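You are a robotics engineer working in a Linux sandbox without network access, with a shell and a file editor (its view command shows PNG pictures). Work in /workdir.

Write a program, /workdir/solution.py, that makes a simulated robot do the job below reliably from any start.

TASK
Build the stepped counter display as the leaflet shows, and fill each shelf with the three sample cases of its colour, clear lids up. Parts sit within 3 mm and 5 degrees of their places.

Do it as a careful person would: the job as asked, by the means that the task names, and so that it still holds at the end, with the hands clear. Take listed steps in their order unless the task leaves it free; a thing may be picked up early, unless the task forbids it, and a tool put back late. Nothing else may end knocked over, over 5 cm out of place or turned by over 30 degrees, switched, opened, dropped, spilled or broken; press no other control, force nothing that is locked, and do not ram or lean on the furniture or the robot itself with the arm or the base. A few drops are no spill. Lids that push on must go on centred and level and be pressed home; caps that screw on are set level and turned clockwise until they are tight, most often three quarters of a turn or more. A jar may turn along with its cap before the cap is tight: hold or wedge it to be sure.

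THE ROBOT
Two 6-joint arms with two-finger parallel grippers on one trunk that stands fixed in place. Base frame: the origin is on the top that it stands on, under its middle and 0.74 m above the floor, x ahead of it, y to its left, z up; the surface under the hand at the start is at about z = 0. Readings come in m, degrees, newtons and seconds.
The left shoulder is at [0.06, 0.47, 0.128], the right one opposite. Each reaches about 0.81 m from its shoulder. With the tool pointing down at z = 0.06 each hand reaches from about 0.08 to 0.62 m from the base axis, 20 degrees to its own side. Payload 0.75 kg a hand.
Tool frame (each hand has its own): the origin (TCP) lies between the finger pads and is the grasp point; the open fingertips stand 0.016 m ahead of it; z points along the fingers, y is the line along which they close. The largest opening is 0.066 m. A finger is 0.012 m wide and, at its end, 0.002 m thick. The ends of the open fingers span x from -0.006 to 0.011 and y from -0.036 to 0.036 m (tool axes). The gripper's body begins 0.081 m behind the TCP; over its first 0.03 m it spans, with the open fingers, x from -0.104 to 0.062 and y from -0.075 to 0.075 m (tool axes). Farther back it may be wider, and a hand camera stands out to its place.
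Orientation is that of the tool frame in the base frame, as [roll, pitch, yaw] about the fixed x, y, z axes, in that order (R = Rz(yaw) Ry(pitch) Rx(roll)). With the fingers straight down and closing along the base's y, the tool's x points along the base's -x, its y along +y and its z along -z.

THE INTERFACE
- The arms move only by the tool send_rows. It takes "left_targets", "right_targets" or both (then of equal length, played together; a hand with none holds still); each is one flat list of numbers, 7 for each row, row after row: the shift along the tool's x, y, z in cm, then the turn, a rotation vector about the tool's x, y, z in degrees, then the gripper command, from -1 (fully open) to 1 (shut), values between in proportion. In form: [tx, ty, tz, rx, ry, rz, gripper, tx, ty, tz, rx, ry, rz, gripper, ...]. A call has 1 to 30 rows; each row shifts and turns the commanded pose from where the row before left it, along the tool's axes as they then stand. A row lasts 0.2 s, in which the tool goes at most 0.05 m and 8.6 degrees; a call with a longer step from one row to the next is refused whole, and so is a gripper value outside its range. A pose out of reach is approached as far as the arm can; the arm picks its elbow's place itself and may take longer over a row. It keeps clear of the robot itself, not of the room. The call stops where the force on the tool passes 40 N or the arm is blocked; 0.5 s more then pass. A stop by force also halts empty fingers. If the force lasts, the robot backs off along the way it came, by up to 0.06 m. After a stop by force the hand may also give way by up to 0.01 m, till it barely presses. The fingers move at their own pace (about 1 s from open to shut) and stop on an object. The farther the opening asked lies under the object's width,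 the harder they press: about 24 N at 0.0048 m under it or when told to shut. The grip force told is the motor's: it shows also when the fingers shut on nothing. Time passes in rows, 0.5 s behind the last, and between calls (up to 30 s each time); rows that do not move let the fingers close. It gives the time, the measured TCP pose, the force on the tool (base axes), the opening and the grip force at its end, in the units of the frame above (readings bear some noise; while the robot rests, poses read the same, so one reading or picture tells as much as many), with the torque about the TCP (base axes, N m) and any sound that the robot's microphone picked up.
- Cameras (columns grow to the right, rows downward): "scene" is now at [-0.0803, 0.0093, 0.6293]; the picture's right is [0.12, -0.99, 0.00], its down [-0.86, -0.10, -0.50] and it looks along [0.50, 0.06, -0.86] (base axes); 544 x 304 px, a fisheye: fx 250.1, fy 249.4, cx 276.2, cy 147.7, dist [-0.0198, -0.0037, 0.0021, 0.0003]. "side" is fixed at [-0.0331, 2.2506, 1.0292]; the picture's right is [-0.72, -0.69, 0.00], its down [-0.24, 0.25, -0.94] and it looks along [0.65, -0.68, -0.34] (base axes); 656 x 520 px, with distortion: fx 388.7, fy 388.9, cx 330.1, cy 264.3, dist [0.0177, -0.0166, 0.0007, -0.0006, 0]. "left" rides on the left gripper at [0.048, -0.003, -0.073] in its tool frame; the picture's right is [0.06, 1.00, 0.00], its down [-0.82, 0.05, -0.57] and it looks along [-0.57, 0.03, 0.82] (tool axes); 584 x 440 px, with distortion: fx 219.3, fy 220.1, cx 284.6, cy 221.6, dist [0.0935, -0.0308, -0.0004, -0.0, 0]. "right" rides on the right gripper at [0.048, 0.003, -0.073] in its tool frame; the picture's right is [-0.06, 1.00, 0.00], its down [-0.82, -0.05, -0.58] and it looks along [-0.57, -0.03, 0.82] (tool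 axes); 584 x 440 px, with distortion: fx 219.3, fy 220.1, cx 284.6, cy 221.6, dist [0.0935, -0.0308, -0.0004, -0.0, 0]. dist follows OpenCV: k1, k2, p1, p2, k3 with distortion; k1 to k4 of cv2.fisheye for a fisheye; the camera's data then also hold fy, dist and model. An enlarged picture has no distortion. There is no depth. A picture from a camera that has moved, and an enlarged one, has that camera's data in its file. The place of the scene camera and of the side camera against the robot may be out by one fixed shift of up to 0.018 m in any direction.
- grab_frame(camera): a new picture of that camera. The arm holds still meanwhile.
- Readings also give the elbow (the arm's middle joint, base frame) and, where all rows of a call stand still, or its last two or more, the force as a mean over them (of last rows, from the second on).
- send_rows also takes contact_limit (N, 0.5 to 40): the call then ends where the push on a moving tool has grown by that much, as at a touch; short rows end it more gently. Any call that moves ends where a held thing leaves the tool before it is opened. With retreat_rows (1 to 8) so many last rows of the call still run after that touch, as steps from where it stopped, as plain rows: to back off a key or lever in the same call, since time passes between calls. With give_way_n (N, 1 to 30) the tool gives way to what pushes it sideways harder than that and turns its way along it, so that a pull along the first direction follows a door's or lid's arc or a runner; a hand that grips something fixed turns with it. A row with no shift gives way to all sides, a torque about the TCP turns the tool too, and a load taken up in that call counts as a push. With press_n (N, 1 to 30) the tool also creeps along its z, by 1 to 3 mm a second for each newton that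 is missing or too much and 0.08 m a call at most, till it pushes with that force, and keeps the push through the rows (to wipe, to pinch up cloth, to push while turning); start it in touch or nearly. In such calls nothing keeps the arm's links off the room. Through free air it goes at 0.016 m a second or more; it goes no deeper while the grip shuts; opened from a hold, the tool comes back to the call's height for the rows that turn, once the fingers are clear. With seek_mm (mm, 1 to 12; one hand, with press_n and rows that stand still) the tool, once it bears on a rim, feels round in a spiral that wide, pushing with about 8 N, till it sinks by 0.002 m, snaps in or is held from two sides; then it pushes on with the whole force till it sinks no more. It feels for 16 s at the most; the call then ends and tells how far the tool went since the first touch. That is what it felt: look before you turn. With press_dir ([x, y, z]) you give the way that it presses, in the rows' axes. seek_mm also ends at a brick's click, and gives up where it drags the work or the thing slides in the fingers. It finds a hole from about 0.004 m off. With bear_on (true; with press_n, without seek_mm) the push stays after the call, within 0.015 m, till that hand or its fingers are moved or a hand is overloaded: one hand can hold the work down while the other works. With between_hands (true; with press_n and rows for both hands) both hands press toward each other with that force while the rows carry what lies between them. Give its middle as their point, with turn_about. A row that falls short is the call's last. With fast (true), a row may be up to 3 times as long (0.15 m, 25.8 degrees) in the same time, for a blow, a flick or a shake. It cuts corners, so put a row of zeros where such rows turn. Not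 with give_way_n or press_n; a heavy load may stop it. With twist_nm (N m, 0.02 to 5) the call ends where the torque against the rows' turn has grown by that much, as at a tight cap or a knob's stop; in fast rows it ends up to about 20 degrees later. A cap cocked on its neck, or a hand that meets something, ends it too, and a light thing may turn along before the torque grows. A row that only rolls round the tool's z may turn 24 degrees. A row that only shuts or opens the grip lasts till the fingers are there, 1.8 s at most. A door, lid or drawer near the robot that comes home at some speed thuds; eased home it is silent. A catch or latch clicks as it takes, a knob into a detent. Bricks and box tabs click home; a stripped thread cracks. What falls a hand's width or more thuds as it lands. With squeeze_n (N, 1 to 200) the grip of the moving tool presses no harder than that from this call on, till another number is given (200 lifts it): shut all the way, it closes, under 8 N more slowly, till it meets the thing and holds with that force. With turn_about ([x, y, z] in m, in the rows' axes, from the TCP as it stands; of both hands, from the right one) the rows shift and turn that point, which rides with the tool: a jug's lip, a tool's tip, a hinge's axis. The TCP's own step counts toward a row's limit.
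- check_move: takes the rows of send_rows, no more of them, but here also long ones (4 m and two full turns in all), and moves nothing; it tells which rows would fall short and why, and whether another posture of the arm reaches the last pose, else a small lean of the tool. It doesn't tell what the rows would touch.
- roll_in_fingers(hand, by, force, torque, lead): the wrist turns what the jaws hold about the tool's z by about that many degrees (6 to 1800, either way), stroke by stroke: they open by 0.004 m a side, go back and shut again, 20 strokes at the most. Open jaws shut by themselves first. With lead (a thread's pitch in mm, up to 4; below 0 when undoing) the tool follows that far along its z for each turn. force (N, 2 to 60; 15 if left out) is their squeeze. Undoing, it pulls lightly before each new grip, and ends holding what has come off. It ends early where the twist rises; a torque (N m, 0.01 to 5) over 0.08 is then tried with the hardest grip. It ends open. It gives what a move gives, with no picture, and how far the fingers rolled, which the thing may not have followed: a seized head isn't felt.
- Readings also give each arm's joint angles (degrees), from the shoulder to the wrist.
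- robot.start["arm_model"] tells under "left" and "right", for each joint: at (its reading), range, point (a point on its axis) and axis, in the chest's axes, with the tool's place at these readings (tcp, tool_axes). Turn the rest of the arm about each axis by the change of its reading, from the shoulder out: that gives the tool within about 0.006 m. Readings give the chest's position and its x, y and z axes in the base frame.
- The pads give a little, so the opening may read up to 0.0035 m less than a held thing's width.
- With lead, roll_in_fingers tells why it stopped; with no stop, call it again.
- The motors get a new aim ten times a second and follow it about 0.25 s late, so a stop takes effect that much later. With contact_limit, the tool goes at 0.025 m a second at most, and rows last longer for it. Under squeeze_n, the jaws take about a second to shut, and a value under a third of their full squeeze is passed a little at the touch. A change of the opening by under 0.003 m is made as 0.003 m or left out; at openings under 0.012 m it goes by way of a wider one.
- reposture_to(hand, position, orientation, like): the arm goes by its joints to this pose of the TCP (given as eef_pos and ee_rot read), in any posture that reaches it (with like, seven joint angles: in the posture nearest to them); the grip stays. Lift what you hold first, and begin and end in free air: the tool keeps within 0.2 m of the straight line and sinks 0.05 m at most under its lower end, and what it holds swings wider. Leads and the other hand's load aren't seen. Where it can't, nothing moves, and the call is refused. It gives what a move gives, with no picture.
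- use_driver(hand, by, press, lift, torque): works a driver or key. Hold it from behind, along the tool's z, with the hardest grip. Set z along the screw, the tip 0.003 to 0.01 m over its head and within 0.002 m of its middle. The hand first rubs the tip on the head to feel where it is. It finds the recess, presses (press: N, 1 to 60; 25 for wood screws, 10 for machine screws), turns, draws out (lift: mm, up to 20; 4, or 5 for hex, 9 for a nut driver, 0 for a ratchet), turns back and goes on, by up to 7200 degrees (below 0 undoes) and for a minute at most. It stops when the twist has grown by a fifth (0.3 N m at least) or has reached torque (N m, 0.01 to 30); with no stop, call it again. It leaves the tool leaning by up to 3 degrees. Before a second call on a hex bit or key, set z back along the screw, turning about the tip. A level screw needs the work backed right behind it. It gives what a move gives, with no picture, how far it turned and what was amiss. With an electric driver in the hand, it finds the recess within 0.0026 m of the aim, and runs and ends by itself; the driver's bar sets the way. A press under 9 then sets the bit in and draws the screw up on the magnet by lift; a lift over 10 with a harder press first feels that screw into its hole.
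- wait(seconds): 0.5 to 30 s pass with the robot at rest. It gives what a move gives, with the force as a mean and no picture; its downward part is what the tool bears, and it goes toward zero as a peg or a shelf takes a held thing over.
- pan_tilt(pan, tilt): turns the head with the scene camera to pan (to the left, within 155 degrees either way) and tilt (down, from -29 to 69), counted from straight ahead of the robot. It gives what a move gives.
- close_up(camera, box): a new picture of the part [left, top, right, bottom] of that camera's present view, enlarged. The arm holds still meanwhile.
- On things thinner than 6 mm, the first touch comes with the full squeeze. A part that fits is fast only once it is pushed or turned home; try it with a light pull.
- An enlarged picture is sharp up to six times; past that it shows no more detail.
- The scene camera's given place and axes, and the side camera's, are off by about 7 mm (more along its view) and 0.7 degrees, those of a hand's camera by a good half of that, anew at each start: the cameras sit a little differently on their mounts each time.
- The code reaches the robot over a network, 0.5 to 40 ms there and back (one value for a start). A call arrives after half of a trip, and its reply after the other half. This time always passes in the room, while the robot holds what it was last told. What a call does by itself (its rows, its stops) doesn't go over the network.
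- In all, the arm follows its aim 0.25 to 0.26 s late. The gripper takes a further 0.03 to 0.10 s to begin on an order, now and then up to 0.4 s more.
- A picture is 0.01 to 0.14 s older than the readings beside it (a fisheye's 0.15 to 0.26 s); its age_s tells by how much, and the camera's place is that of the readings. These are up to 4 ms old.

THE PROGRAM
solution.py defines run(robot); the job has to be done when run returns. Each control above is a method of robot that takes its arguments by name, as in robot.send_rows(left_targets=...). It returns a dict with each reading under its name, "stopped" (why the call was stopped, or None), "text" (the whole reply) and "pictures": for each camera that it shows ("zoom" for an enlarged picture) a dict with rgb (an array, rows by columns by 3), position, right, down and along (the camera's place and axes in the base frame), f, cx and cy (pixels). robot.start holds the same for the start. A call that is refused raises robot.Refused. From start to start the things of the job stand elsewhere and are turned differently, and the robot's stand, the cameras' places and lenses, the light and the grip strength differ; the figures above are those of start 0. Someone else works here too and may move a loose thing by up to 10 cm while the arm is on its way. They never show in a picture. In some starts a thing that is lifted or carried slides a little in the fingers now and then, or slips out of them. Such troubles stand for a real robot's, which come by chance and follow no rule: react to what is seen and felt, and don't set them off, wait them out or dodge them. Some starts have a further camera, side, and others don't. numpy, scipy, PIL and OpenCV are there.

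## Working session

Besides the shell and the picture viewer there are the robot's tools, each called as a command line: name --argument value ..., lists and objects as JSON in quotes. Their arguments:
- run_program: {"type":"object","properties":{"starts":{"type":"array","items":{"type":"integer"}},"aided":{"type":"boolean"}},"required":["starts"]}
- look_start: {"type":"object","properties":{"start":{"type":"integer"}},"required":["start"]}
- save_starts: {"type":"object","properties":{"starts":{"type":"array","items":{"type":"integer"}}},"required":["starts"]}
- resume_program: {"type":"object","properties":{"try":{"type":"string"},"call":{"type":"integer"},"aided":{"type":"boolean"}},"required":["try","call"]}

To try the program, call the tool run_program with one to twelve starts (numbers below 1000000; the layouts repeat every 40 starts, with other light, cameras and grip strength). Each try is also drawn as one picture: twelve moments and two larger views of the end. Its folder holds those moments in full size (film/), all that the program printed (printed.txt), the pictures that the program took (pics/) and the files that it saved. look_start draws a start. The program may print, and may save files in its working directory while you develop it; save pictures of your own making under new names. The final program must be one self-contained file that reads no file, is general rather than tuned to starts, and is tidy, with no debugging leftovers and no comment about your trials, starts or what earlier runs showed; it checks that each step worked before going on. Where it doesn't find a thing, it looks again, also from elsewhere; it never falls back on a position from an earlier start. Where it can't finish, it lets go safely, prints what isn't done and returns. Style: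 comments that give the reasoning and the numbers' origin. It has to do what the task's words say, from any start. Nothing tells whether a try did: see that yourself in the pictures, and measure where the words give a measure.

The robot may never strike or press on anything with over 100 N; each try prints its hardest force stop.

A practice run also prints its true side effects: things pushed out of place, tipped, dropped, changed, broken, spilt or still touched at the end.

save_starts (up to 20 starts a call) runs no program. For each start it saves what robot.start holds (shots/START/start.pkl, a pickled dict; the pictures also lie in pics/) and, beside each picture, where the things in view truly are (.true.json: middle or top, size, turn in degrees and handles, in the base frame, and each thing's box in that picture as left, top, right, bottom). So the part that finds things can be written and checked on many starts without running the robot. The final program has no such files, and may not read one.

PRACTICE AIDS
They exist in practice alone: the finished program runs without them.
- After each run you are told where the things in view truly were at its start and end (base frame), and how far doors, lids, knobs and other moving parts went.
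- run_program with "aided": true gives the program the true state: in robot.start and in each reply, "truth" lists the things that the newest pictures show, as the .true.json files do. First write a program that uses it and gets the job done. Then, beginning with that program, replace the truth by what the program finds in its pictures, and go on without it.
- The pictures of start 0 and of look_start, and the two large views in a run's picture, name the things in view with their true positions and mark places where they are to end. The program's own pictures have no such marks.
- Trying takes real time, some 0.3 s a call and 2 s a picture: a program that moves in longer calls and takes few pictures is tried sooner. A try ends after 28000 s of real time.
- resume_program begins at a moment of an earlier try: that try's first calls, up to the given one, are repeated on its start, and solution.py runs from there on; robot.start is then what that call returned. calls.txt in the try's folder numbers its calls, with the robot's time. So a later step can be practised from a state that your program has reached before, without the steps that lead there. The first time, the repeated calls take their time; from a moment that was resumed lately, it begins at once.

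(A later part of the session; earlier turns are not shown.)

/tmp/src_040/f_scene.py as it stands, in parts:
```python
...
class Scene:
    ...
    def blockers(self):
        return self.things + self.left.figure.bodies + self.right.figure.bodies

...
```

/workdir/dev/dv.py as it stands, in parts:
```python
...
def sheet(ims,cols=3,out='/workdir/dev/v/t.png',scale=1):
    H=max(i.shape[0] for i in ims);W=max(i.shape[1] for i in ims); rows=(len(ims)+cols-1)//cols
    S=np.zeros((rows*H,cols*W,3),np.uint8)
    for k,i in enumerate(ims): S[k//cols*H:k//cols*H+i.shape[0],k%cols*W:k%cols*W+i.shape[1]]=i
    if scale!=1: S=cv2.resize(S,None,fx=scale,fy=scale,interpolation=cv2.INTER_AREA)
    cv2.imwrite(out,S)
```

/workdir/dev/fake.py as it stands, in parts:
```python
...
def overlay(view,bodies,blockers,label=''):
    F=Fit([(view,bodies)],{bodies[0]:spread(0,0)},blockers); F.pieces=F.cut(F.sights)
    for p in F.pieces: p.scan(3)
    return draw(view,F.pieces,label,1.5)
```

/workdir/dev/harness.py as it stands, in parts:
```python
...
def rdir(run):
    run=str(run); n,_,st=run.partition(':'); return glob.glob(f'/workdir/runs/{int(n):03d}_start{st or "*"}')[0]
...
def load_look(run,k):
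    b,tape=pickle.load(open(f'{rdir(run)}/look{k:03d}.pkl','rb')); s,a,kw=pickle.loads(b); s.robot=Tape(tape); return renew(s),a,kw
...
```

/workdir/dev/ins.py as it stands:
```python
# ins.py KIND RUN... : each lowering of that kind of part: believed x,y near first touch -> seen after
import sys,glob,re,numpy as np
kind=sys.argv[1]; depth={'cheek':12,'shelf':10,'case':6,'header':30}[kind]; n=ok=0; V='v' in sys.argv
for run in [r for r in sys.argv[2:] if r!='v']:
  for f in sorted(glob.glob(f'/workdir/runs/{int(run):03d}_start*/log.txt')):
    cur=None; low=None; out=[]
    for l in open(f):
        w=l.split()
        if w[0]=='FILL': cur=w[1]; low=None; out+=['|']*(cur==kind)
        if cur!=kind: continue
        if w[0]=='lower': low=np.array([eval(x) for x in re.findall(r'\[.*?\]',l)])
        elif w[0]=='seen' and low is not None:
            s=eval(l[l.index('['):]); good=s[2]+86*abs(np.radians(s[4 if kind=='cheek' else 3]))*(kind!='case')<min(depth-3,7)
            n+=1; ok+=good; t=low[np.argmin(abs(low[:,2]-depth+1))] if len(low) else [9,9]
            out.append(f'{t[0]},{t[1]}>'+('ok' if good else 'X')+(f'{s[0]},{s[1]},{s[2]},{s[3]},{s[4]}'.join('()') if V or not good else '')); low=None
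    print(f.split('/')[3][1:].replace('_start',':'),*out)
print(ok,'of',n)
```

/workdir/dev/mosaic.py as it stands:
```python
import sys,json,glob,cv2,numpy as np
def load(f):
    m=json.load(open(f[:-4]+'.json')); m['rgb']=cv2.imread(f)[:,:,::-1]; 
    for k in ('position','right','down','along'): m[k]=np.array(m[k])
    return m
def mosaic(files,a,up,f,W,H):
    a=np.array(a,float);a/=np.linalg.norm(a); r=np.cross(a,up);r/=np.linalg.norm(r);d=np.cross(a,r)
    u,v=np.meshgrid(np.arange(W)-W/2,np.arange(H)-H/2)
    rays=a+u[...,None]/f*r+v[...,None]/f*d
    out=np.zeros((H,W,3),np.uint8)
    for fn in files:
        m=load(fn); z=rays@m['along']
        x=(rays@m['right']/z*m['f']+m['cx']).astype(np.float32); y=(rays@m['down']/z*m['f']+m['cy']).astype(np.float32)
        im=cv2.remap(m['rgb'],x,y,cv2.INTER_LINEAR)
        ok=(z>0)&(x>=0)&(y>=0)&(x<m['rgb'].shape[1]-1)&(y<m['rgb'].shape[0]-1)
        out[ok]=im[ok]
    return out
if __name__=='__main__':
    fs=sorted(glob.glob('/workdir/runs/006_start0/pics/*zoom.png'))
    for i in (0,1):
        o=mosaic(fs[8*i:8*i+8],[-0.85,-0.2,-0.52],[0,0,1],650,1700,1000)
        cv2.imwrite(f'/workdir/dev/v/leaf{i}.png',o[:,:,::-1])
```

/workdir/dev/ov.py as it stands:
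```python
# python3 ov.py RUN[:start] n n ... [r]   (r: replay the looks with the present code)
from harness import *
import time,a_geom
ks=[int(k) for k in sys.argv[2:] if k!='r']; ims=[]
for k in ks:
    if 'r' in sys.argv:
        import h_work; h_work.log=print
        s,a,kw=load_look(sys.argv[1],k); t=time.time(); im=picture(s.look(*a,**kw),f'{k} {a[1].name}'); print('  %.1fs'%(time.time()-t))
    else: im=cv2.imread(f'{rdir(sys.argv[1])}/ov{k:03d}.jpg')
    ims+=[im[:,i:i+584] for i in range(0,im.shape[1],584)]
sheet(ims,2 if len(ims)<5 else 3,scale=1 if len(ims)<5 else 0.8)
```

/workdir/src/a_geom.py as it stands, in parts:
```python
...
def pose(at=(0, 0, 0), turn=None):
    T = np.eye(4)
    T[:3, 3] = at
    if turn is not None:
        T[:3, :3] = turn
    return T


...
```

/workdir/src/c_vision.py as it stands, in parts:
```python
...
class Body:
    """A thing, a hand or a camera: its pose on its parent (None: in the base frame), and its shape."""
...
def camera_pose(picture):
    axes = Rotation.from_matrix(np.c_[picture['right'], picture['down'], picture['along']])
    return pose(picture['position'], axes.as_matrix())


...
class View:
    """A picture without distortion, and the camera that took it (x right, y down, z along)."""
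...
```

```bash
cd /workdir; dev/tr 41:8 14 2 220
```

```text
display [('ch' 0.69) ('ch' 0.82)]
stand 0.27 [460.0 10.0 0.0 0.0 0.0 130.0] -170.0384255138223
stroke right [2.4 -88.0 29.9 -176.1 0.0 37.4] 7 18
[40] look right plinth q0.58 all0.59 [[70 68 71]]  by [1.4 1.2 -1.6 -0.3 -0.1 -0.3] 
[41] look right plinth q0.60 all0.60 [[63 50 64]]  by [4.1 0.2 -0.9 0.3 0.3 0.3] 
at plinth [-0.0 -0.5 -0.2 0.7 0.6 0.7]
opening 18.2
  now [420.3 16.3 0.0 -0.0 -0.0 -124.7] -105.28128555659958
stroke right [-1.1 88.0 30.1 -179.0 0.0 18.8] 11 11
[42] look right plinth q0.51 all0.51 [[5 34 21] [55 48 60] [72 68 62]]  by [-0.4 33.4 -4.2 2.0 -0.3 -0.0] 
[43] look right plinth q0.46 all0.47 [[49 48 44] [55 59 54] [58 44 35]]  by [1.7 2.7 -3.9 -1.6 0.6 1.3] 
at plinth [-1.4 -0.2 -2.1 -0.2 -0.2 0.5]
opening 18.2
refind plinth wood q0.34 c0.99 [43.5 -9.9 -0.4 -0.0 -0.0 15.4] GONE
TROUBLE the plinth is not where it was
--
stroke right [4.5 88.0 29.5 0.0 180.0 0.0] 2 2
[44] look right plinth q0.61 all0.57 [[14 66 64]]  by [1.9 -15.8 0.4 0.1 -0.0 -0.4] 
[45] look right plinth q0.54 all0.54 [[45 33 36]]  by [0.9 -0.3 -2.3 0.2 0.2 0.2] 
at plinth [0.8 -0.6 0.3 0.6 0.3 0.5]
opening 18.2
  now [419.8 26.7 0.0 0.0 0.0 141.9] -1.9379835711950477
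STATE 7 call 516
FILL shelf pink [60.0 0.0 33.0] right 0.44 [521.2 -266.1 4.0 0.0 0.0 8.8] [0.0 -28.3 20.0 -122.0 122.0 10.7]
[46] look right shelf q0.58 all0.60 [[24 109 106]]  by [1.5 10.6 -2.1 -0.3 -1.3 -0.2] 
[47] look right shelf q0.57 all0.56 [[107 92 103]]  by [-0.8 -0.0 0.2 0.2 0.3 0.2] 
at shelf [-0.6 0.3 -0.7 0.1 0.2 -0.2]
opening 47.1
lifted 47.1 [515.2 -269.2 36.0 -0.2 -0.3 9.0]
[48] look right plinth q0.36 all0.43 [[50] [83 33 30] [86 120 121] [128 57 55] [-4 -3 -7] [11 2 -11] [12 -27 -12] [124 92]] held0.50 by [3.5 25.1 11.2 2.2 1.4 0.1] [-20.7 -0.2 2.5 0.1 -1.1 0.2]
TROUBLE the plinth is not where it was
```

```bash
cd /workdir; dev/lg 41:8 'refind plinth|stroke|now|stand|look right plinth|STATE' | head -40; cd dev; python3 ov.py 41:8 41 42 43 44
```

```text
STATE 1 call 21
refind plinth wood q0.77 c1.00 [0.0 0.1 0.0 -0.0 0.1 -0.0] 
stand 0.63 [450.0 20.0 0.0 0.0 0.0 -60.0] -76.18217346569853
stroke left [-2.4 88.0 29.9 0.0 156.0 0.0] 10 10
refind plinth wood q0.83 c1.00 [1.5 -1.4 -0.4 -0.0 0.0 1.5] 
  now [450.1 18.4 0.0 0.0 0.0 -58.6] -1.3801184208663244
stroke right [-4.5 -88.0 29.5 -180.0 0.0 0.0] 1 1
look right plinth q0.76 all0.76 [[26 105 105]]  by [14.9 5.6 1.1 -0.4 -1.5 -1.3] 
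look right plinth q0.79 all0.79 [[81 80 81]]  by [0.0 0.4 0.1 -0.0 -0.5 0.1] 
refind plinth wood q0.83 c1.00 [-1.1 -0.7 -0.3 -0.0 0.0 0.2] 
  now [448.3 19.7 0.0 0.0 0.0 -59.9] -0.14195778524361913
stroke right [-4.5 -88.0 29.5 -180.0 0.0 0.0] 1 1
look right plinth q0.74 all0.75 [[113 112 113]]  by [-0.9 1.5 1.1 0.3 0.3 0.0] 
look right plinth q0.77 all0.77 [[78 79 78]]  by [1.3 -0.1 -0.4 -0.1 -0.5 -0.0] 
refind plinth wood q0.84 c1.00 [0.2 -0.8 -0.3 -0.0 0.0 0.2] 
  now [447.3 18.8 0.0 0.0 0.0 -59.8] -0.23024532702942224
stroke right [-4.5 -88.0 29.5 -180.0 0.0 0.0] 1 1
look right plinth q0.73 all0.74 [[107 106 108]]  by [-0.4 0.9 0.7 0.3 0.3 0.0] 
look right plinth q0.56 all0.56 [[-3 -7 8] [13 9 14] [24 21 23] [39 50 46]]  by [2.3 11.7 0.6 -0.6 1.9 -0.6] 
refind plinth wood q0.85 c1.00 [46.1 12.0 -0.7 0.0 0.0 -0.3] 
  now [486.2 -14.5 0.0 0.0 0.0 -59.9] -0.07223118840214227
stroke right [-4.5 -88.0 29.5 -180.0 0.0 0.0] 4 4
look right plinth q0.75 all0.74 [[104 104 104]]  by [0.0 0.0 -0.4 -0.0 0.1 -0.1] 
look right plinth q0.79 all0.78 [[79 78 78]]  by [-0.7 -0.4 0.0 -0.1 -0.9 0.0] 
refind plinth wood q0.83 c1.00 [0.7 -0.9 -0.3 -0.0 0.0 -0.4] 
  now [454.2 15.9 0.0 0.0 0.0 -60.7] 0.7152530813636773
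stroke right [-4.5 -88.0 29.5 -180.0 0.0 0.0] 1 1
look right plinth q0.75 all0.75 [[111 111 111]]  by [-0.5 0.8 0.3 0.2 0.2 0.0] 
look right plinth q0.77 all0.77 [[78 77 77]]  by [1.1 -0.4 0.4 -0.9 0.0 0.0] 
refind plinth wood q0.83 c1.00 [-1.3 -0.0 -0.3 -0.0 0.0 0.0] 
  now [449.0 19.3 0.0 0.0 0.0 -60.3] 0.2819760116677834
STATE 2 call 155
STATE 3 call 256
STATE 4 call 354
STATE 5 call 406
refind plinth wood q0.87 c1.00 [-0.0 0.1 -0.3 0.0 0.0 0.0] 
stand 0.27 [460.0 10.0 0.0 0.0 0.0 130.0] -170.0384255138223
stroke right [2.4 -88.0 29.9 -176.1 0.0 37.4] 7 18
look right plinth q0.58 all0.59 [[70 68 71]]  by [1.4 1.2 -1.6 -0.3 -0.1 -0.3] 
look right plinth q0.60 all0.60 [[63 50 64]]  by [4.1 0.2 -0.9 0.3 0.3 0.3] 
```

View /workdir/dev/v/t.png

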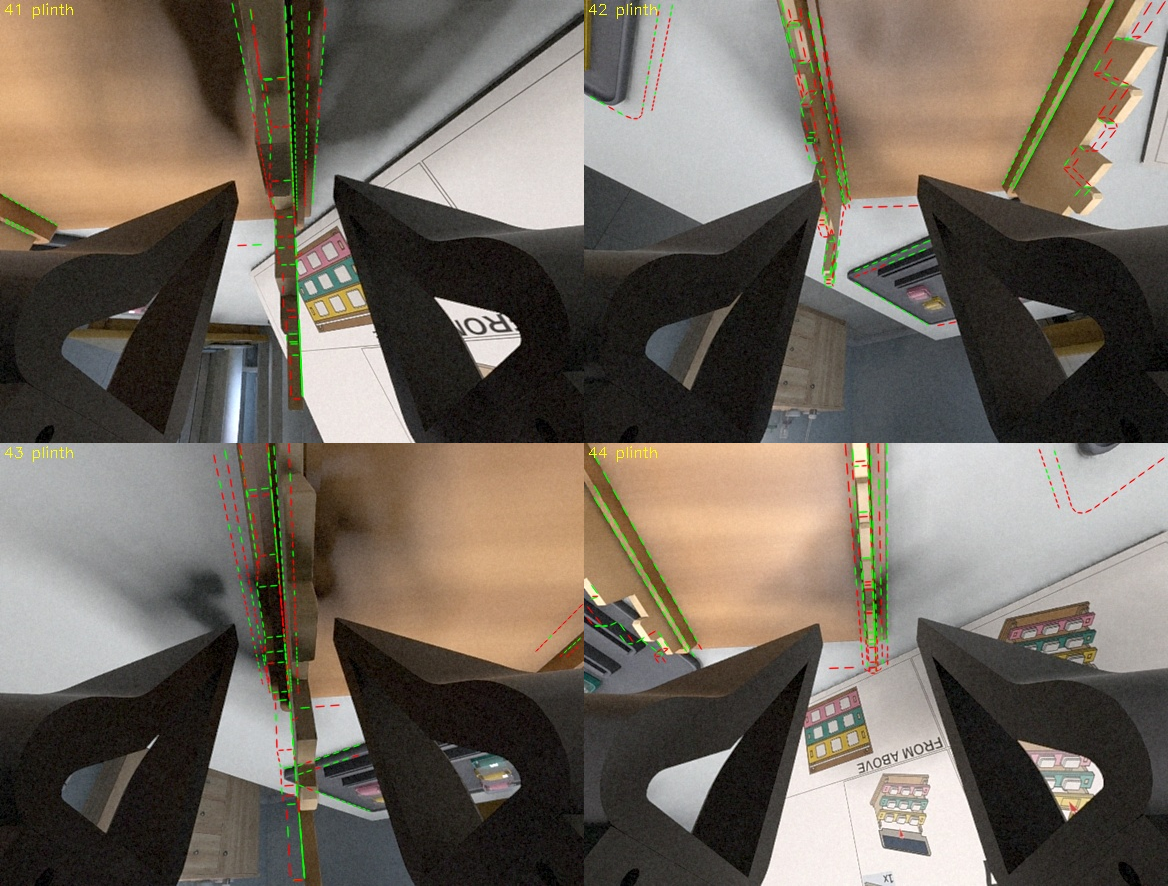

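```bash
cd /workdir; dev/lg 41:8 'refind plinth|stroke|now|stand|look right plinth|STATE|find plinth' | sed -n 41,62p; ls runs/041_start8 | head -20; ls runs/041_start8/pics | wc -l; cat runs/041_start8/printed.txt | head -30; sed -n 1,5p runs/041_start8/calls.txt | cut -c1-200
```

```text
look right plinth q0.60 all0.60 [[63 50 64]]  by [4.1 0.2 -0.9 0.3 0.3 0.3] 
refind plinth wood q0.87 c1.00 [19.3 -32.2 -1.2 0.2 -0.0 1.2] 
  now [420.3 16.3 0.0 -0.0 -0.0 -124.7] -105.28128555659958
stroke right [-1.1 88.0 30.1 -179.0 0.0 18.8] 11 11
look right plinth q0.51 all0.51 [[5 34 21] [55 48 60] [72 68 62]]  by [-0.4 33.4 -4.2 2.0 -0.3 -0.0] 
look right plinth q0.46 all0.47 [[49 48 44] [55 59 54] [58 44 35]]  by [1.7 2.7 -3.9 -1.6 0.6 1.3] 
refind plinth wood q0.34 c0.99 [43.5 -9.9 -0.4 -0.0 -0.0 15.4] GONE
STATE 6 call 470
refind plinth wood q0.22 c0.93 [39.8 -3.2 0.5 -0.0 0.0 10.6] GONE
refind plinth wood q0.78 c1.00 [43.4 -6.4 0.1 -0.0 -0.1 18.9] 
refind plinth wood q0.88 c1.00 [-0.2 -0.3 -0.2 -0.0 -0.0 0.0] 
stand 0.51 [430.0 30.0 0.0 0.0 0.0 140.0] -10.323399404285794
stroke right [4.5 88.0 29.5 0.0 180.0 0.0] 2 2
look right plinth q0.61 all0.57 [[14 66 64]]  by [1.9 -15.8 0.4 0.1 -0.0 -0.4] 
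look right plinth q0.54 all0.54 [[45 33 36]]  by [0.9 -0.3 -2.3 0.2 0.2 0.2] 
refind plinth wood q0.87 c1.00 [1.1 5.1 -0.6 -0.0 -0.0 0.5] 
  now [419.8 26.7 0.0 0.0 0.0 141.9] -1.9379835711950477
STATE 7 call 516
look right plinth q0.36 all0.43 [[50] [83 33 30] [86 120 121] [128 57 55] [-4 -3 -7] [11 2 -11] [12 -27 -12] [124 92]] held0.50 by [3.5 25.1 11.2 2.2 1.4 0.1] [-20.7 -0.2 2.5 0.1 -1.1 0.2]
STATE 8 call 537
refind plinth wood q0.85 c1.00 [-0.2 -0.5 -0.7 0.0 0.0 0.5] 
look right plinth q0.39 all0.41 [[47 39] [116 119 116] [120 54 70] [120 50 69] [3 12 4] [21 22 23] [23 23 21] [172 129 130]] held0.44 by [-12.3 -4.9 -6.9 -0.4 0.3 0.0] [-21.1 -0.2 3.4 -0.2 0.6 0.2]
calls.txt
film
film.png
log.txt
look001.pkl
look002.pkl
look003.pkl
look004.pkl
look005.pkl
look006.pkl
look007.pkl
look008.pkl
look009.pkl
look010.pkl
look011.pkl
look012.pkl
look013.pkl
look014.pkl
look015.pkl
look016.pkl
502
Trying again: the plinth is not where it was
Trying again: the plinth is not where it was
Trying again: the shelf is not where it was
Trying again: the shelf is not where it was
Trying again: the shelf is not where it was
Trying again: the plinth is not where it was
Trying again: the plinth is not where it was
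Trying again: the shelf is not where it was
Giving up: the shelf is not where it was
Not in place: pink shelf, teal shelf, yellow shelf, pink case, pink case, pink case, teal case, teal case, teal case, yellow case, yellow case, yellow case, blue header
1 0.8 s reposture_to
2 5.0 s send_rows
3 5.9 s reposture_to
4 10.2 s send_rows
5 11.3 s pan_tilt
```

```bash
cd /workdir; awk '/STATE 5/,/STATE 6/' runs/041_start8/log.txt | grep -v "^refind.*\(case\|shelf\|header\|tray\|easel\)" | cut -c1-170 | sed 's/, / /g'; sed -n 406,470p runs/041_start8/calls.txt | awk '{printf "%s:%s:%s ", $1,$2,$4}'; ls runs/041_start8/pics | grep png | awk -F_ '$1>=420 && $1<=475' | tr '\n' ' '
```

```text
STATE 5 call 406
refind plinth wood q0.87 c1.00 [-0.0 0.1 -0.3 0.0 0.0 0.0] 
display [('ch' 0.69) ('ch' 0.82)]
stand 0.27 [460.0 10.0 0.0 0.0 0.0 130.0] -170.0384255138223
stroke right [2.4 -88.0 29.9 -176.1 0.0 37.4] 7 18
   ov 40 after call 419
look right plinth q0.58 all0.59 [[70 68 71]]  by [1.4 1.2 -1.6 -0.3 -0.1 -0.3] 
  steer [-0.1 -0.2 -1.0 0.4 0.3 0.2]
   ov 41 after call 422
look right plinth q0.60 all0.60 [[63 50 64]]  by [4.1 0.2 -0.9 0.3 0.3 0.3] 
  steer [-0.4 0.1 -11.9 0.7 0.6 0.5]
  steer [1.1 0.2 -2.5 0.6 0.6 0.8]
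  steer [-0.1 0.5 -1.1 0.5 0.6 0.6]
  steer [-3.4 0.5 -8.5 0.5 0.6 0.6]
  steer [-1.6 -0.4 -3.4 0.9 0.5 0.6]
  steer [-0.0 -0.5 -0.2 0.7 0.6 0.7]
at plinth [-0.0 -0.5 -0.2 0.7 0.6 0.7]
opening 18.2
  drag [1.1 -0.0 -0.3 0.1 0.1 -2.3] [ 0.   0.1 -0.2  0.1  0.1  1.6] 18.2
  drag [0.0 0.7 0.1 0.1 -0.1 -0.7] [-0.   0.2 -0.4  0.1  0.3  2.1] 18.2
  drag [0.2 -0.6 -0.1 0.4 0.2 0.4] [-0.1  0.1 -0.2  0.5  0.1  1.5] 18.2
  drag [-0.1 -4.1 0.4 0.3 -0.1 -0.3] [ 0.2  0.2 -0.5  0.6  0.3  1.8] 18.2
refind plinth wood q0.87 c1.00 [19.3 -32.2 -1.2 0.2 -0.0 1.2] 
  now [420.3 16.3 0.0 -0.0 -0.0 -124.7] -105.28128555659958
stroke right [-1.1 88.0 30.1 -179.0 0.0 18.8] 11 11
   ov 42 after call 440
look right plinth q0.51 all0.51 [[5 34 21] [55 48 60] [72 68 62]]  by [-0.4 33.4 -4.2 2.0 -0.3 -0.0] 
  steer [-3.1 -1.0 -5.0 0.6 -1.0 0.4]
  steer [1.1 1.8 3.2 -0.4 0.2 -0.3]
  steer [1.0 1.8 0.7 -0.3 0.3 -0.3]
  steer [1.1 1.7 0.7 -0.3 0.3 -0.3]
  steer [1.2 1.8 0.6 -0.3 0.4 -0.4]
  steer [1.3 1.0 0.3 -0.3 0.4 -0.4]
  steer [1.1 0.7 0.2 -0.3 0.3 -0.3]
   ov 43 after call 449
look right plinth q0.46 all0.47 [[49 48 44] [55 59 54] [58 44 35]]  by [1.7 2.7 -3.9 -1.6 0.6 1.3] 
  steer [0.8 3.3 -14.7 -1.9 0.8 1.1]
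  steer [3.8 -1.4 5.2 -0.6 0.9 0.7]
  steer [2.7 -1.5 -1.8 -0.4 0.8 0.5]
  steer [-3.0 -0.5 -14.0 -0.2 0.3 0.2]
  steer [-1.4 -0.1 -1.9 -0.3 0.3 0.4]
  steer [-1.4 -0.2 -2.1 -0.2 -0.1 0.5]
at plinth [-1.4 -0.2 -2.1 -0.2 -0.2 0.5]
opening 18.2
  drag [5.0 0.6 -4.0 0.1 -0.6 -1.7] [-0.1  2.3 -4.   0.1  2.2  1. ] 18.2
  drag [-6.0 -2.7 -1.7 0.1 -1.0 -0.3] [ 0.1  2.3 -3.6  0.5  2.5  1.4] 18.2
  drag [-0.4 3.4 -3.0 -0.1 -0.4 -0.8] [-0.1  2.2 -3.1  0.6  2.2  1.7] 18.4
  drag [-4.4 0.4 -2.1 -0.2 -0.6 -1.3] [ 0.   2.2 -2.8  1.   2.2  2.7] 18.8
  drag [-10.7 -0.3 -0.5 0.3 -0.2 -0.7] [ 0.8  2.3 -2.5  1.1  1.8  3.9] 21.499999999999996
  drag [-11.4 -0.4 -0.5 0.5 -0.2 0.2] [ 1.5  2.6 -2.7  1.1  1.5  4. ] 24.299999999999997
refind plinth wood q0.34 c0.99 [43.5 -9.9 -0.4 -0.0 -0.0 15.4] GONE
TROUBLE the plinth is not where it was
STATE 6 call 470
406:450.6:close_up 407:457.8:send_rows 408:457.8:close_up 409:457.9:close_up 410:458.5:close_up 411:459.0:close_up 412:459.1:close_up 413:459.4:close_up 414:459.9:close_up 415:460.2:close_up 416:460.6:close_up 417:462.0:close_up 418:470.6:send_rows 419:471.3:send_rows 420:472.3:wait 421:472.3:close_up 422:475.9:send_rows 423:476.9:wait 424:476.9:close_up 425:478.1:send_rows 426:478.9:send_rows 427:479.6:send_rows 428:480.3:send_rows 429:481.5:send_rows 430:483.6:send_rows 431:485.6:send_rows 432:487.3:send_rows 433:488.5:send_rows 434:489.3:send_rows 435:490.6:send_rows 436:492.8:send_rows 437:499.5:send_rows 438:501.0:send_rows 439:501.0:close_up 440:507.8:send_rows 441:508.8:wait 442:508.8:close_up 443:513.7:send_rows 444:514.5:send_rows 445:515.2:send_rows 446:516.0:send_rows 447:516.7:send_rows 448:517.4:send_rows 449:518.2:send_rows 450:519.2:wait 451:519.2:close_up 452:521.6:send_rows 453:522.4:send_rows 454:523.1:send_rows 455:524.0:send_rows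 456:524.8:send_rows 457:525.5:send_rows 458:526.6:send_rows 459:529.8:send_rows 460:532.1:send_rows 461:534.0:send_rows 462:536.0:send_rows 463:537.7:send_rows 464:539.1:send_rows 465:540.0:send_rows 466:540.9:send_rows 467:543.1:send_rows 468:549.7:send_rows 469:550.4:send_rows 470:550.4:close_up 436_zoom.png 437_zoom.png 438_zoom.png 444_zoom.png 445_zoom.png 446_zoom.png 448_zoom.png 449_zoom.png 450_zoom.png 451_zoom.png 452_zoom.png 453_zoom.png 454_zoom.png 455_zoom.png 456_zoom.png 457_zoom.png 462_zoom.png 465_zoom.png 
```

```bash
cd /workdir; ls runs/041_start8/pics | head -8; awk '$1<=439 && ($4=="close_up"||$4=="grab_frame")' runs/041_start8/calls.txt | wc -l; cat dev/sv.py; cat dev/dv.py; ls runs/041_start8/pics | grep png | sed -n 130,160p | tr '\n' ' '; ls runs/041_start8/film
```

```text
000_left.json
000_left.png
000_right.json
000_right.png
000_scene.json
000_scene.png
000_side.json
000_side.png
124
# python3 sv.py RUN:start STATE pic pic ... : the state's things drawn on the run's scene zooms
from harness import *
from fake import overlay
s,n=pickle.load(open(f'{rdir(sys.argv[1])}/state_{sys.argv[2]}.pkl','rb')); ims=[]
from mosaic import load
for k in sys.argv[3:]:
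    m=load(glob.glob(f'{rdir(sys.argv[1])}/pics/{int(k):03d}_*.png')[0])
    v=View(m,Body('c',local=pose(turn=camera_pose(m)[:3,:3]),parent=s.head),s.white); ims.append(overlay(v,s.things,s.blockers(),k))
sheet(ims,min(3,len(ims)),scale=0.85)
import sys,glob,json; sys.path.insert(0,'/workdir/src')
from c_vision import *
from mosaic import load
np.set_printoptions(precision=2,suppress=True,linewidth=160)
def rpic(run,n,start=None): return load(glob.glob(f'/workdir/runs/{run:03d}_start{"*" if start is None else start}/pics/{n:03d}_*.png')[0])
def cam_T(m):
    R=np.c_[m['right'],m['down'],m['along']]; u,_,v=np.linalg.svd(R); return pose(m['position'],u@v)
def draw(view,pieces,label='',gain=1.3):
    im=np.ascontiguousarray(np.clip((view.rgb/255.)**(1/gain)*255,0,255).astype(np.uint8)[:,:,::-1])
    for p in pieces:
        if p.view is not view: continue
        w=p.match(1.0)[1]/np.maximum(p.length,1e-3) if hasattr(p,'offsets') else np.ones(len(p.points))
        a=view.project(carry(p.body.T,p.points-0.6*p.half));b=view.project(carry(p.body.T,p.points+0.6*p.half))
        for x,y,k in zip(a,b,w): cv2.line(im,tuple((x*16).astype(int)),tuple((y*16).astype(int)),(0,255,0) if k>0.35 else (0,0,255),1,cv2.LINE_AA,4)
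    cv2.putText(im,label,(3,14),0,0.5,(0,255,255),1)
    return im
def sheet(ims,cols=3,out='/workdir/dev/v/t.png',scale=1):
    H=max(i.shape[0] for i in ims);W=max(i.shape[1] for i in ims); rows=(len(ims)+cols-1)//cols
    S=np.zeros((rows*H,cols*W,3),np.uint8)
    for k,i in enumerate(ims): S[k//cols*H:k//cols*H+i.shape[0],k%cols*W:k%cols*W+i.shape[1]]=i
    if scale!=1: S=cv2.resize(S,None,fx=scale,fy=scale,interpolation=cv2.INTER_AREA)
    cv2.imwrite(out,S)
493_zoom.png 513_zoom.png 516_zoom.png 517_zoom.png 518_zoom.png 519_zoom.png 521_zoom.png 522_zoom.png 523_zoom.png 524_zoom.png 525_zoom.png 526_zoom.png 527_zoom.png 528_zoom.png 529_zoom.png 530_zoom.png 531_zoom.png 532_zoom.png 533_zoom.png 534_zoom.png 535_zoom.png 536_zoom.png 537_zoom.png 541_zoom.png 546_zoom.png 561_zoom.png 565_zoom.png 571_zoom.png 581_zoom.png 582_zoom.png 583_zoom.png 00_0s.png
01_30s.png
02_74s.png
03_98s.png
04_147s.png
05_220s.png
06_307s.png
07_424s.png
08_584s.png
09_685s.png
10_806s.png
11_918s.png
```

```bash
cd /workdir; ls runs/041_start8/pics | grep png | awk -F_ '$1>=465 && $1<=520' | tr '\n' ' '; cd dev; python3 - <<'E'
from harness import *
from fake import overlay
from mosaic import load
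import glob
ims=[]
s,a,kw=load_look('41:8',42)
for k in (480,):
    f=glob.glob(f'/workdir/runs/041_start8/pics/{k:03d}_*.png'); print(f)
    m=load(f[0]); v=View(m,Body('c',local=pose(turn=camera_pose(m)[:3,:3]),parent=s.head),s.white); ims.append(overlay(v,s.things,s.blockers(),str(k)))
s,a,kw=load_look('41:8',44)
for k in (513,):
    f=glob.glob(f'/workdir/runs/041_start8/pics/{k:03d}_*.png'); print(f)
    m=load(f[0]); v=View(m,Body('c',local=pose(turn=camera_pose(m)[:3,:3]),parent=s.head),s.white); ims.append(overlay(v,s.things,s.blockers(),str(k)))
sheet(ims,2)
E
```

```text
465_zoom.png 481_zoom.png 484_zoom.png 493_zoom.png 513_zoom.png 516_zoom.png 517_zoom.png 518_zoom.png 519_zoom.png []Traceback (most recent call last):
  File "<stdin>", line 9, in <module>
IndexError: list index out of range
```

View /workdir/dev/v/t.png

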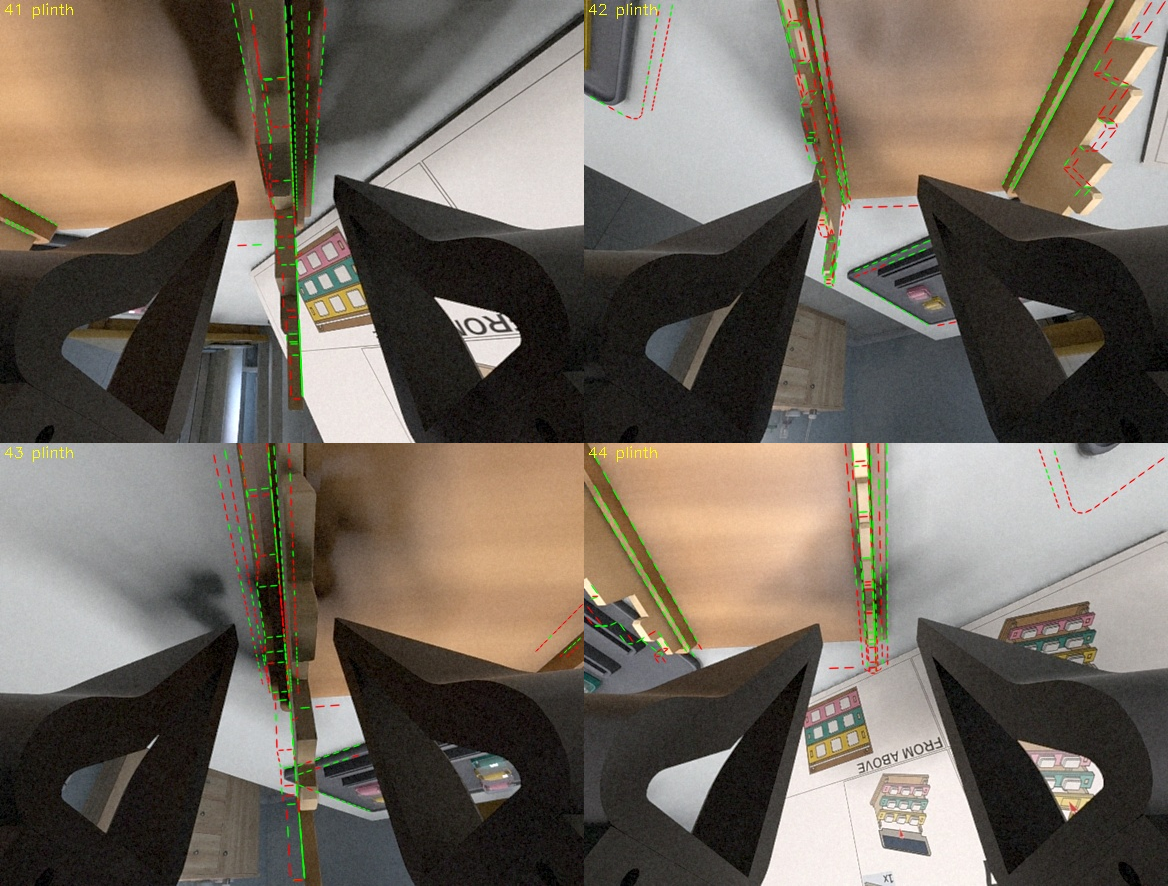

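```bash
cd /workdir/dev; cat > t26.py <<'E'
# t26.py RUN:start look:pic ... : the things as believed at that look, drawn on that scene picture
from harness import *
from fake import overlay
from mosaic import load
ims=[]
for w in sys.argv[2:]:
    l,k=map(int,w.split(':')); s,a,kw=load_look(sys.argv[1],l)
    m=load(glob.glob(f'{rdir(sys.argv[1])}/pics/{k:03d}_*.png')[0]); v=View(m,Body('c',local=pose(turn=camera_pose(m)[:3,:3]),parent=s.head),s.white); ims.append(overlay(v,s.things,s.blockers(),w))
sheet(ims,min(3,len(ims)),scale=0.9)
E
python3 t26.py 41:8 42:481 44:513
```

```text
(no output)
```

View /workdir/dev/v/t.png

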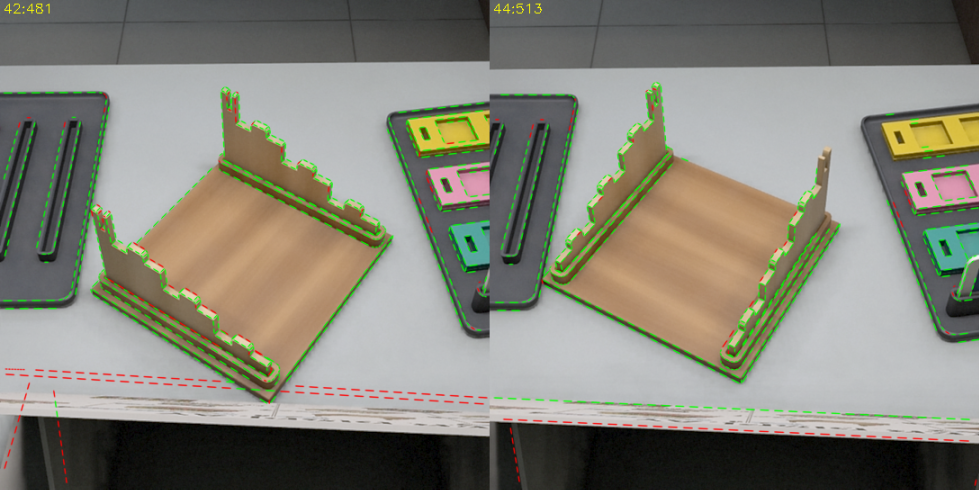

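```bash
cd /workdir; dev/tr 41:8 2000 1 170 | grep -E "^\[|fingers|head " | head -14; cd dev; python3 ov.py 41:8 3 4 12 40
```

```text
fingers 0.9 [-2.3 1.6 2.2 -0.0 -0.0 -0.1]
fingers 0.91 [-0.4 -1.5 3.3 0.2 0.1 -0.1]
head [ -0.    -0.   -21.37   0.4   -0.26   0.  ]
[1] look left plinth q0.73 all0.81 [[59 156 155]]  by [9.0 12.2 -6.8 0.9 -1.6 -1.2] 
[2] look left plinth q0.76 all0.74 [[65 66 64]]  by [0.7 0.4 -0.1 -0.1 -0.1 0.1] 
[3] look right plinth q0.76 all0.76 [[26 105 105]]  by [14.9 5.6 1.1 -0.4 -1.5 -1.3] 
[4] look right plinth q0.79 all0.79 [[81 80 81]]  by [0.0 0.4 0.1 -0.0 -0.5 0.1] 
[5] look right plinth q0.74 all0.75 [[113 112 113]]  by [-0.9 1.5 1.1 0.3 0.3 0.0] 
[6] look right plinth q0.77 all0.77 [[78 79 78]]  by [1.3 -0.1 -0.4 -0.1 -0.5 -0.0] 
[7] look right plinth q0.73 all0.74 [[107 106 108]]  by [-0.4 0.9 0.7 0.3 0.3 0.0] 
[8] look right plinth q0.56 all0.56 [[-3 -7 8] [13 9 14] [24 21 23] [39 50 46]]  by [2.3 11.7 0.6 -0.6 1.9 -0.6] 
[9] look right plinth q0.75 all0.74 [[104 104 104]]  by [0.0 0.0 -0.4 -0.0 0.1 -0.1] 
[10] look right plinth q0.79 all0.78 [[79 78 78]]  by [-0.7 -0.4 0.0 -0.1 -0.9 0.0] 
[11] look right plinth q0.75 all0.75 [[111 111 111]]  by [-0.5 0.8 0.3 0.2 0.2 0.0] 
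```

View /workdir/dev/v/t.png

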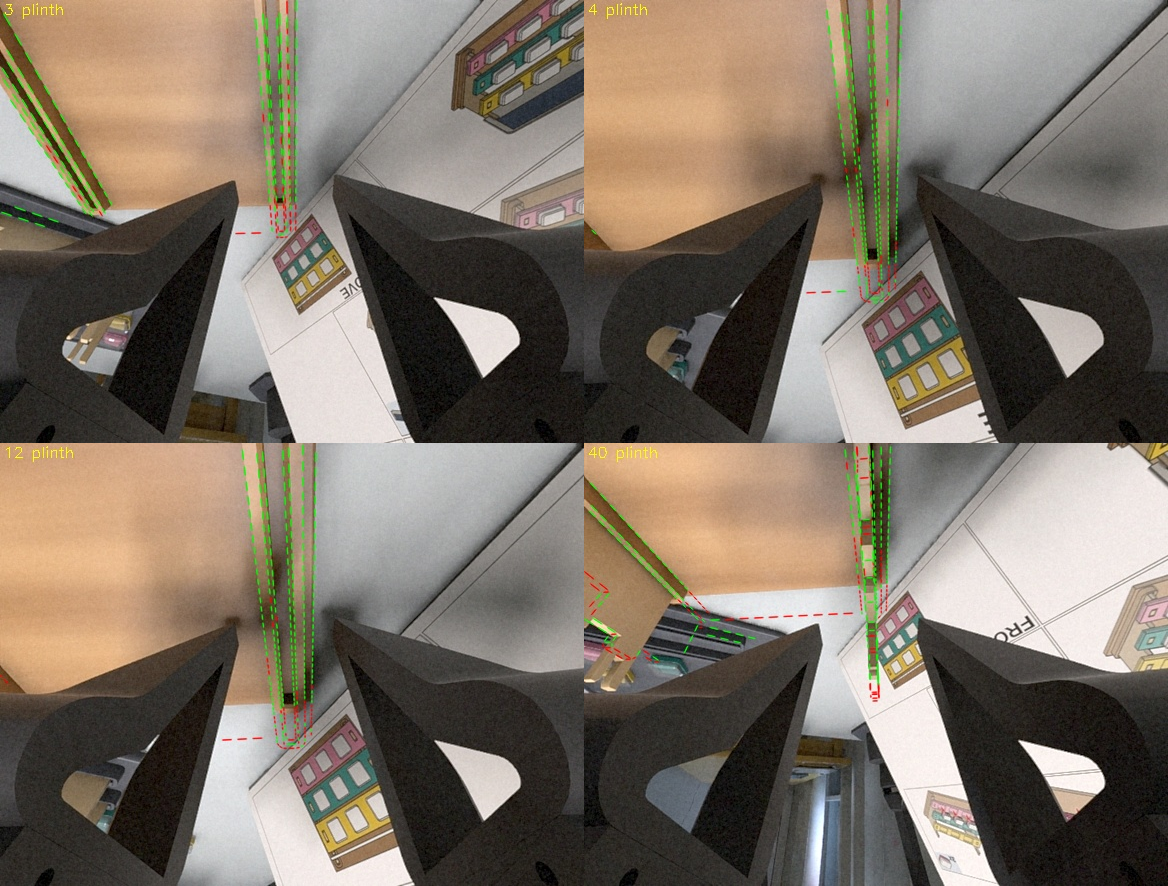

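```bash
cd /workdir; for k in header shelf case; do python3 dev/ins.py $k 41 | cut -c1-420; done; dev/lg 41:2 | awk '/FILL header/,0' | grep -E "lower|seen|PLACED|FILL" | cut -c1-200 | head -20
```

```text
41:10 | | -1.3,0.2>ok
41:2 | 0.8,0.7>ok | 0.4,0.1>ok
41:4
41:5 | | -0.8,-0.1>ok
41:6
41:7 | | 0.4,1.3>X(1.2,1.5,15.0,-0.1,-2.5) -0.6,0.4>ok
41:8
41:9 | 0.2,-2.2>X(-0.3,-2.4,24.8,-0.0,-0.3) 0.7,-4.1>X(0.2,-2.8,24.9,1.6,-0.8) -0.0,-0.3>X(0.1,0.3,20.5,-0.1,-0.5) 0.1,-1.1>X(-0.0,2.0,9.5,1.1,-0.9) -0.5,-0.3>ok
6 of 11
41:10 | -0.0,-0.3>ok | -0.2,1.4>X(0.0,2.0,12.3,0.4,-0.2) 0.8,0.1>ok | 0.2,0.3>ok
41:2 | -0.1,0.1>ok | 0.8,-0.4>X(-0.4,0.7,7.1,0.3,0.0) -0.2,0.5>ok | | 0.4,-0.4>ok
41:4
41:5 | 0.7,0.6>ok | 0.8,0.6>ok | -0.6,-0.3>ok
41:6
41:7 | 1.5,1.4>X(1.3,2.4,7.2,0.2,-0.2) 1.4,0.0>ok | 0.6,-0.0>ok | | -0.4,-0.2>ok
41:8 | | | | -1.3,0.5>X(-4.2,-0.1,11.2,-1.4,0.7) 3.3,1.0>ok
41:9 | 0.2,-0.7>ok | 0.5,0.1>ok | 0.2,-0.3>ok
16 of 20
41:10 | 0.2,-0.1>ok | 0.4,-0.3>ok | -0.5,-0.1>ok | 0.3,-0.7>ok | 0.2,-0.0>ok | 0.2,0.5>ok | -0.2,0.7>ok | 0.2,0.4>ok | -0.4,-0.0>ok
41:2 | 1.0,-1.1>ok | -0.3,-0.3>X(-1.5,-0.9,5.3,-0.5,0.7) -0.2,0.1>ok | -0.7,0.1>ok | -1.6,-0.6>X(-1.4,-0.6,9.9,-0.4,0.7) 0.3,-0.2>ok | -0.3,-0.2>ok | 0.2,0.6>ok | 0.0,-0.7>ok | 0.5,-0.2>X(0.3,-0.6,6.7,-0.7,-0.2) 0.3,0.1>ok | 1.3,0.7>ok
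41:4
41:5 | -0.4,-0.2>ok | 0.1,0.2>ok | 0.6,-0.9>ok | 0.8,-0.5>ok | 0.1,0.1>ok | 1.0,-0.3>ok | 1.1,-0.4>ok | -0.1,0.1>ok | 0.8,-0.4>ok
41:6
41:7 | | 1.7,-0.8>ok | -0.3,-0.1>X(-0.5,-0.3,4.0,-0.2,0.0) 0.8,0.7>X(-0.9,-1.2,5.3,-0.4,0.8) -1.3,-0.7>ok | -0.9,0.4>X(1.4,-1.1,8.0,-0.3,0.2) -0.6,-0.3>ok | 0.5,-0.8>ok | | -0.1,0.4>ok | -0.4,0.9>ok | 0.6,0.2>ok | -0.2,-0.0>ok | 0.5,0.5>ok
41:8
41:9 | -0.0,0.2>ok | 0.2,-0.5>ok | -0.4,0.3>ok | 0.9,0.1>ok | -1.0,-1.0>X(-0.9,-1.1,5.1,0.1,0.4) 0.7,0.4>X(-1.8,-0.1,12.1,-0.1,0.5) -0.5,-0.5>ok | 0.6,-0.4>X(0.8,-0.5,3.8,-0.8,-0.2) 0.2,0.8>ok | -0.1,-0.1>ok | -0.0,0.4>ok | -1.1,-0.4>X(1.0,0.2,17.6,0.2,-0.7) -0.4,0.6>X(0.4,1.0,4.5,-0.0,-0.0) -0.4,-0.0>ok
45 of 56
FILL header blue [-77.0 0.0 81.0] right 0.2 [434.7 -360.4 4.0 0.0 0.0 7.1] [0.0 48.1 66.5 100.8 100.8 -41.8]
  seen [-0.2 -1.9 47.7 -0.8 -0.3 -0.3]
  seen [0.3 0.5 39.0 0.1 0.1 0.1]
  lower [0.8 0.7 4.6] [1.0 0.4 2.2] [1.1 -0.4 1.0] [1.1 -1.0 0.9] [1.3 -1.9 1.4] [1.3 -2.4 1.6] [1.5 -3.2 1.8]
  seen [1.6 1.4 -2.0 1.8 -0.3 0.2]
PLACED header blue [3.1 1.6 -0.0 -0.0 -2.0 -0.1] 2.4 2.0
FILL header blue [-77.0 0.0 81.0] right 1.0 [445.1 -97.6 80.9 2.0 -1.4 110.6] [-0.0 -4.5 68.0 127.3 127.3 -0.0]
PLACED header blue [4.1 2.1 0.6 0.3 -2.6 -0.1] 3.1 2.6
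  seen [-5.8 7.2 50.2 0.1 -0.4 -0.0]
  seen [1.0 -1.1 38.9 -0.1 -0.0 0.0]
  lower [0.4 0.1 10.7] [0.5 -0.2 10.4] [0.2 -0.1 6.8] [-0.2 0.8 4.3] [0.2 0.7 2.6] [0.4 0.2 2.7] [0.6 -0.8 0.7]
  seen [0.2 -1.4 0.9 0.1 0.4 -0.0]
PLACED header blue [0.5 -0.9 0.6 -0.3 0.1 -0.0] 1.1 0.3
```

```bash
cd /workdir; grep -B14 -E "seen \[(1.0, 0.2, 17.6|-1.8, -0.1, 12.1)" runs/041_start9/log.txt | grep -E "steer|lower|seen" | sed 's/, / /g' | cut -c1-170; python3 dev/ins.py cheek 41 | cut -c1-600
```

```text
  steer [-2.4 -1.7 2.1 -0.0 0.6 0.1]
  steer [-0.8 -2.2 2.2 0.0 0.2 0.5]
  steer [0.3 -1.6 2.3 0.0 -0.1 0.3]
  steer [-0.5 -0.6 2.3 0.0 -0.0 0.2]
  seen [-0.9 -0.4 17.5 -0.0 0.0 0.3]
  steer [-0.9 -0.4 5.5 -0.0 0.0 0.3]
  steer [-1.1 0.1 2.6 -0.1 0.1 0.2]
  steer [0.4 0.2 -2.4 -0.0 -0.2 0.3]
  steer [0.3 0.2 -2.4 -0.0 -0.1 0.3]
  lower [0.7 0.4 11.6] [-0.2 0.4 12.2] [-1.2 -0.1 12.0] [-1.9 -0.2 12.3]
  seen [-1.8 -0.1 12.1 -0.1 0.5 0.3]
  seen [-2.8 -0.4 26.6 -0.2 0.3 -0.3]
  steer [-2.7 -0.4 11.6 -0.2 0.3 -0.3]
  steer [-0.4 0.6 4.7 -0.1 0.1 -0.1]
  steer [-0.5 0.8 -1.3 -0.2 0.3 -0.1]
  seen [-0.6 0.6 13.3 -0.2 0.7 -0.1]
  steer [-0.6 0.6 1.3 -0.2 0.7 -0.1]
  steer [-0.1 0.8 -11.5 -0.2 0.8 0.3]
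  steer [-0.5 0.4 -11.3 -0.2 0.9 0.2]
  steer [-0.9 -0.3 -3.0 0.0 0.1 -0.1]
  lower [-1.1 -0.4 13.5] [0.7 0.1 17.4]
  seen [1.0 0.2 17.6 0.2 -0.7 -0.2]
41:10 | 0.3,0.1>X(0.8,0.1,5.9,0.1,-2.2) 2.8,-0.3>X(2.7,0.1,12.3,0.1,-0.2) -0.6,0.2>ok | -1.2,0.2>X(0.8,0.5,16.9,-0.1,-0.3) -0.2,-0.2>ok
41:2 | 0.4,0.7>ok | 0.1,-0.7>ok
41:4 | -0.6,-0.2>ok | 0.3,0.1>X(1.6,-0.0,4.1,-0.4,-3.2) 1.7,-0.2>X(3.0,0.1,5.1,0.4,-3.9) 1.9,0.7>X(2.0,0.7,22.8,0.4,-1.2) -2.7,-0.9>X(-1.6,-0.7,15.0,-0.2,0.0) 0.8,0.1>ok
41:5 | 0.3,0.4>ok | 2.2,0.8>X(2.0,0.2,5.1,-0.1,-3.6) 0.4,-0.1>X(1.3,0.2,4.7,0.2,-3.3) | 1.3,0.1>X(1.8,-0.0,10.4,0.2,-0.6) 1.0,0.7>ok
41:6
41:7 | -0.1,0.5>X(0.7,-0.0,7.4,-0.3,-1.0) 1.9,-0.6>X(1.7,-0.6,15.6,0.0,-0.2) 0.3,0.4>ok | 0.4,0.8>X(1.9,1.4,11.7,0.0,-0.4) -0.5,-0.1>ok
41:8 | 3.6,-0.2>X(3.8,-0.1,8.6,0.2,-1.2) 0.2,0.1>X(0.8,-0.8,10.0,-0.5,-1.3) 0.3,0.1>ok | -1.6,-0.8>X(1.6,-1.2,16.0,0.6,-0.8) 0.7,0.6>X(0.6,0.1,13.3,-0.0,-1.0) 0.7,1.1>ok | -0.0,0.3>ok
41:9 | 0.6,-0.1>ok | -0.6,-1.0>X(0.3,-0.5,16.8,0.4,0.1) -0.7,0.3>ok
15 of 33
```

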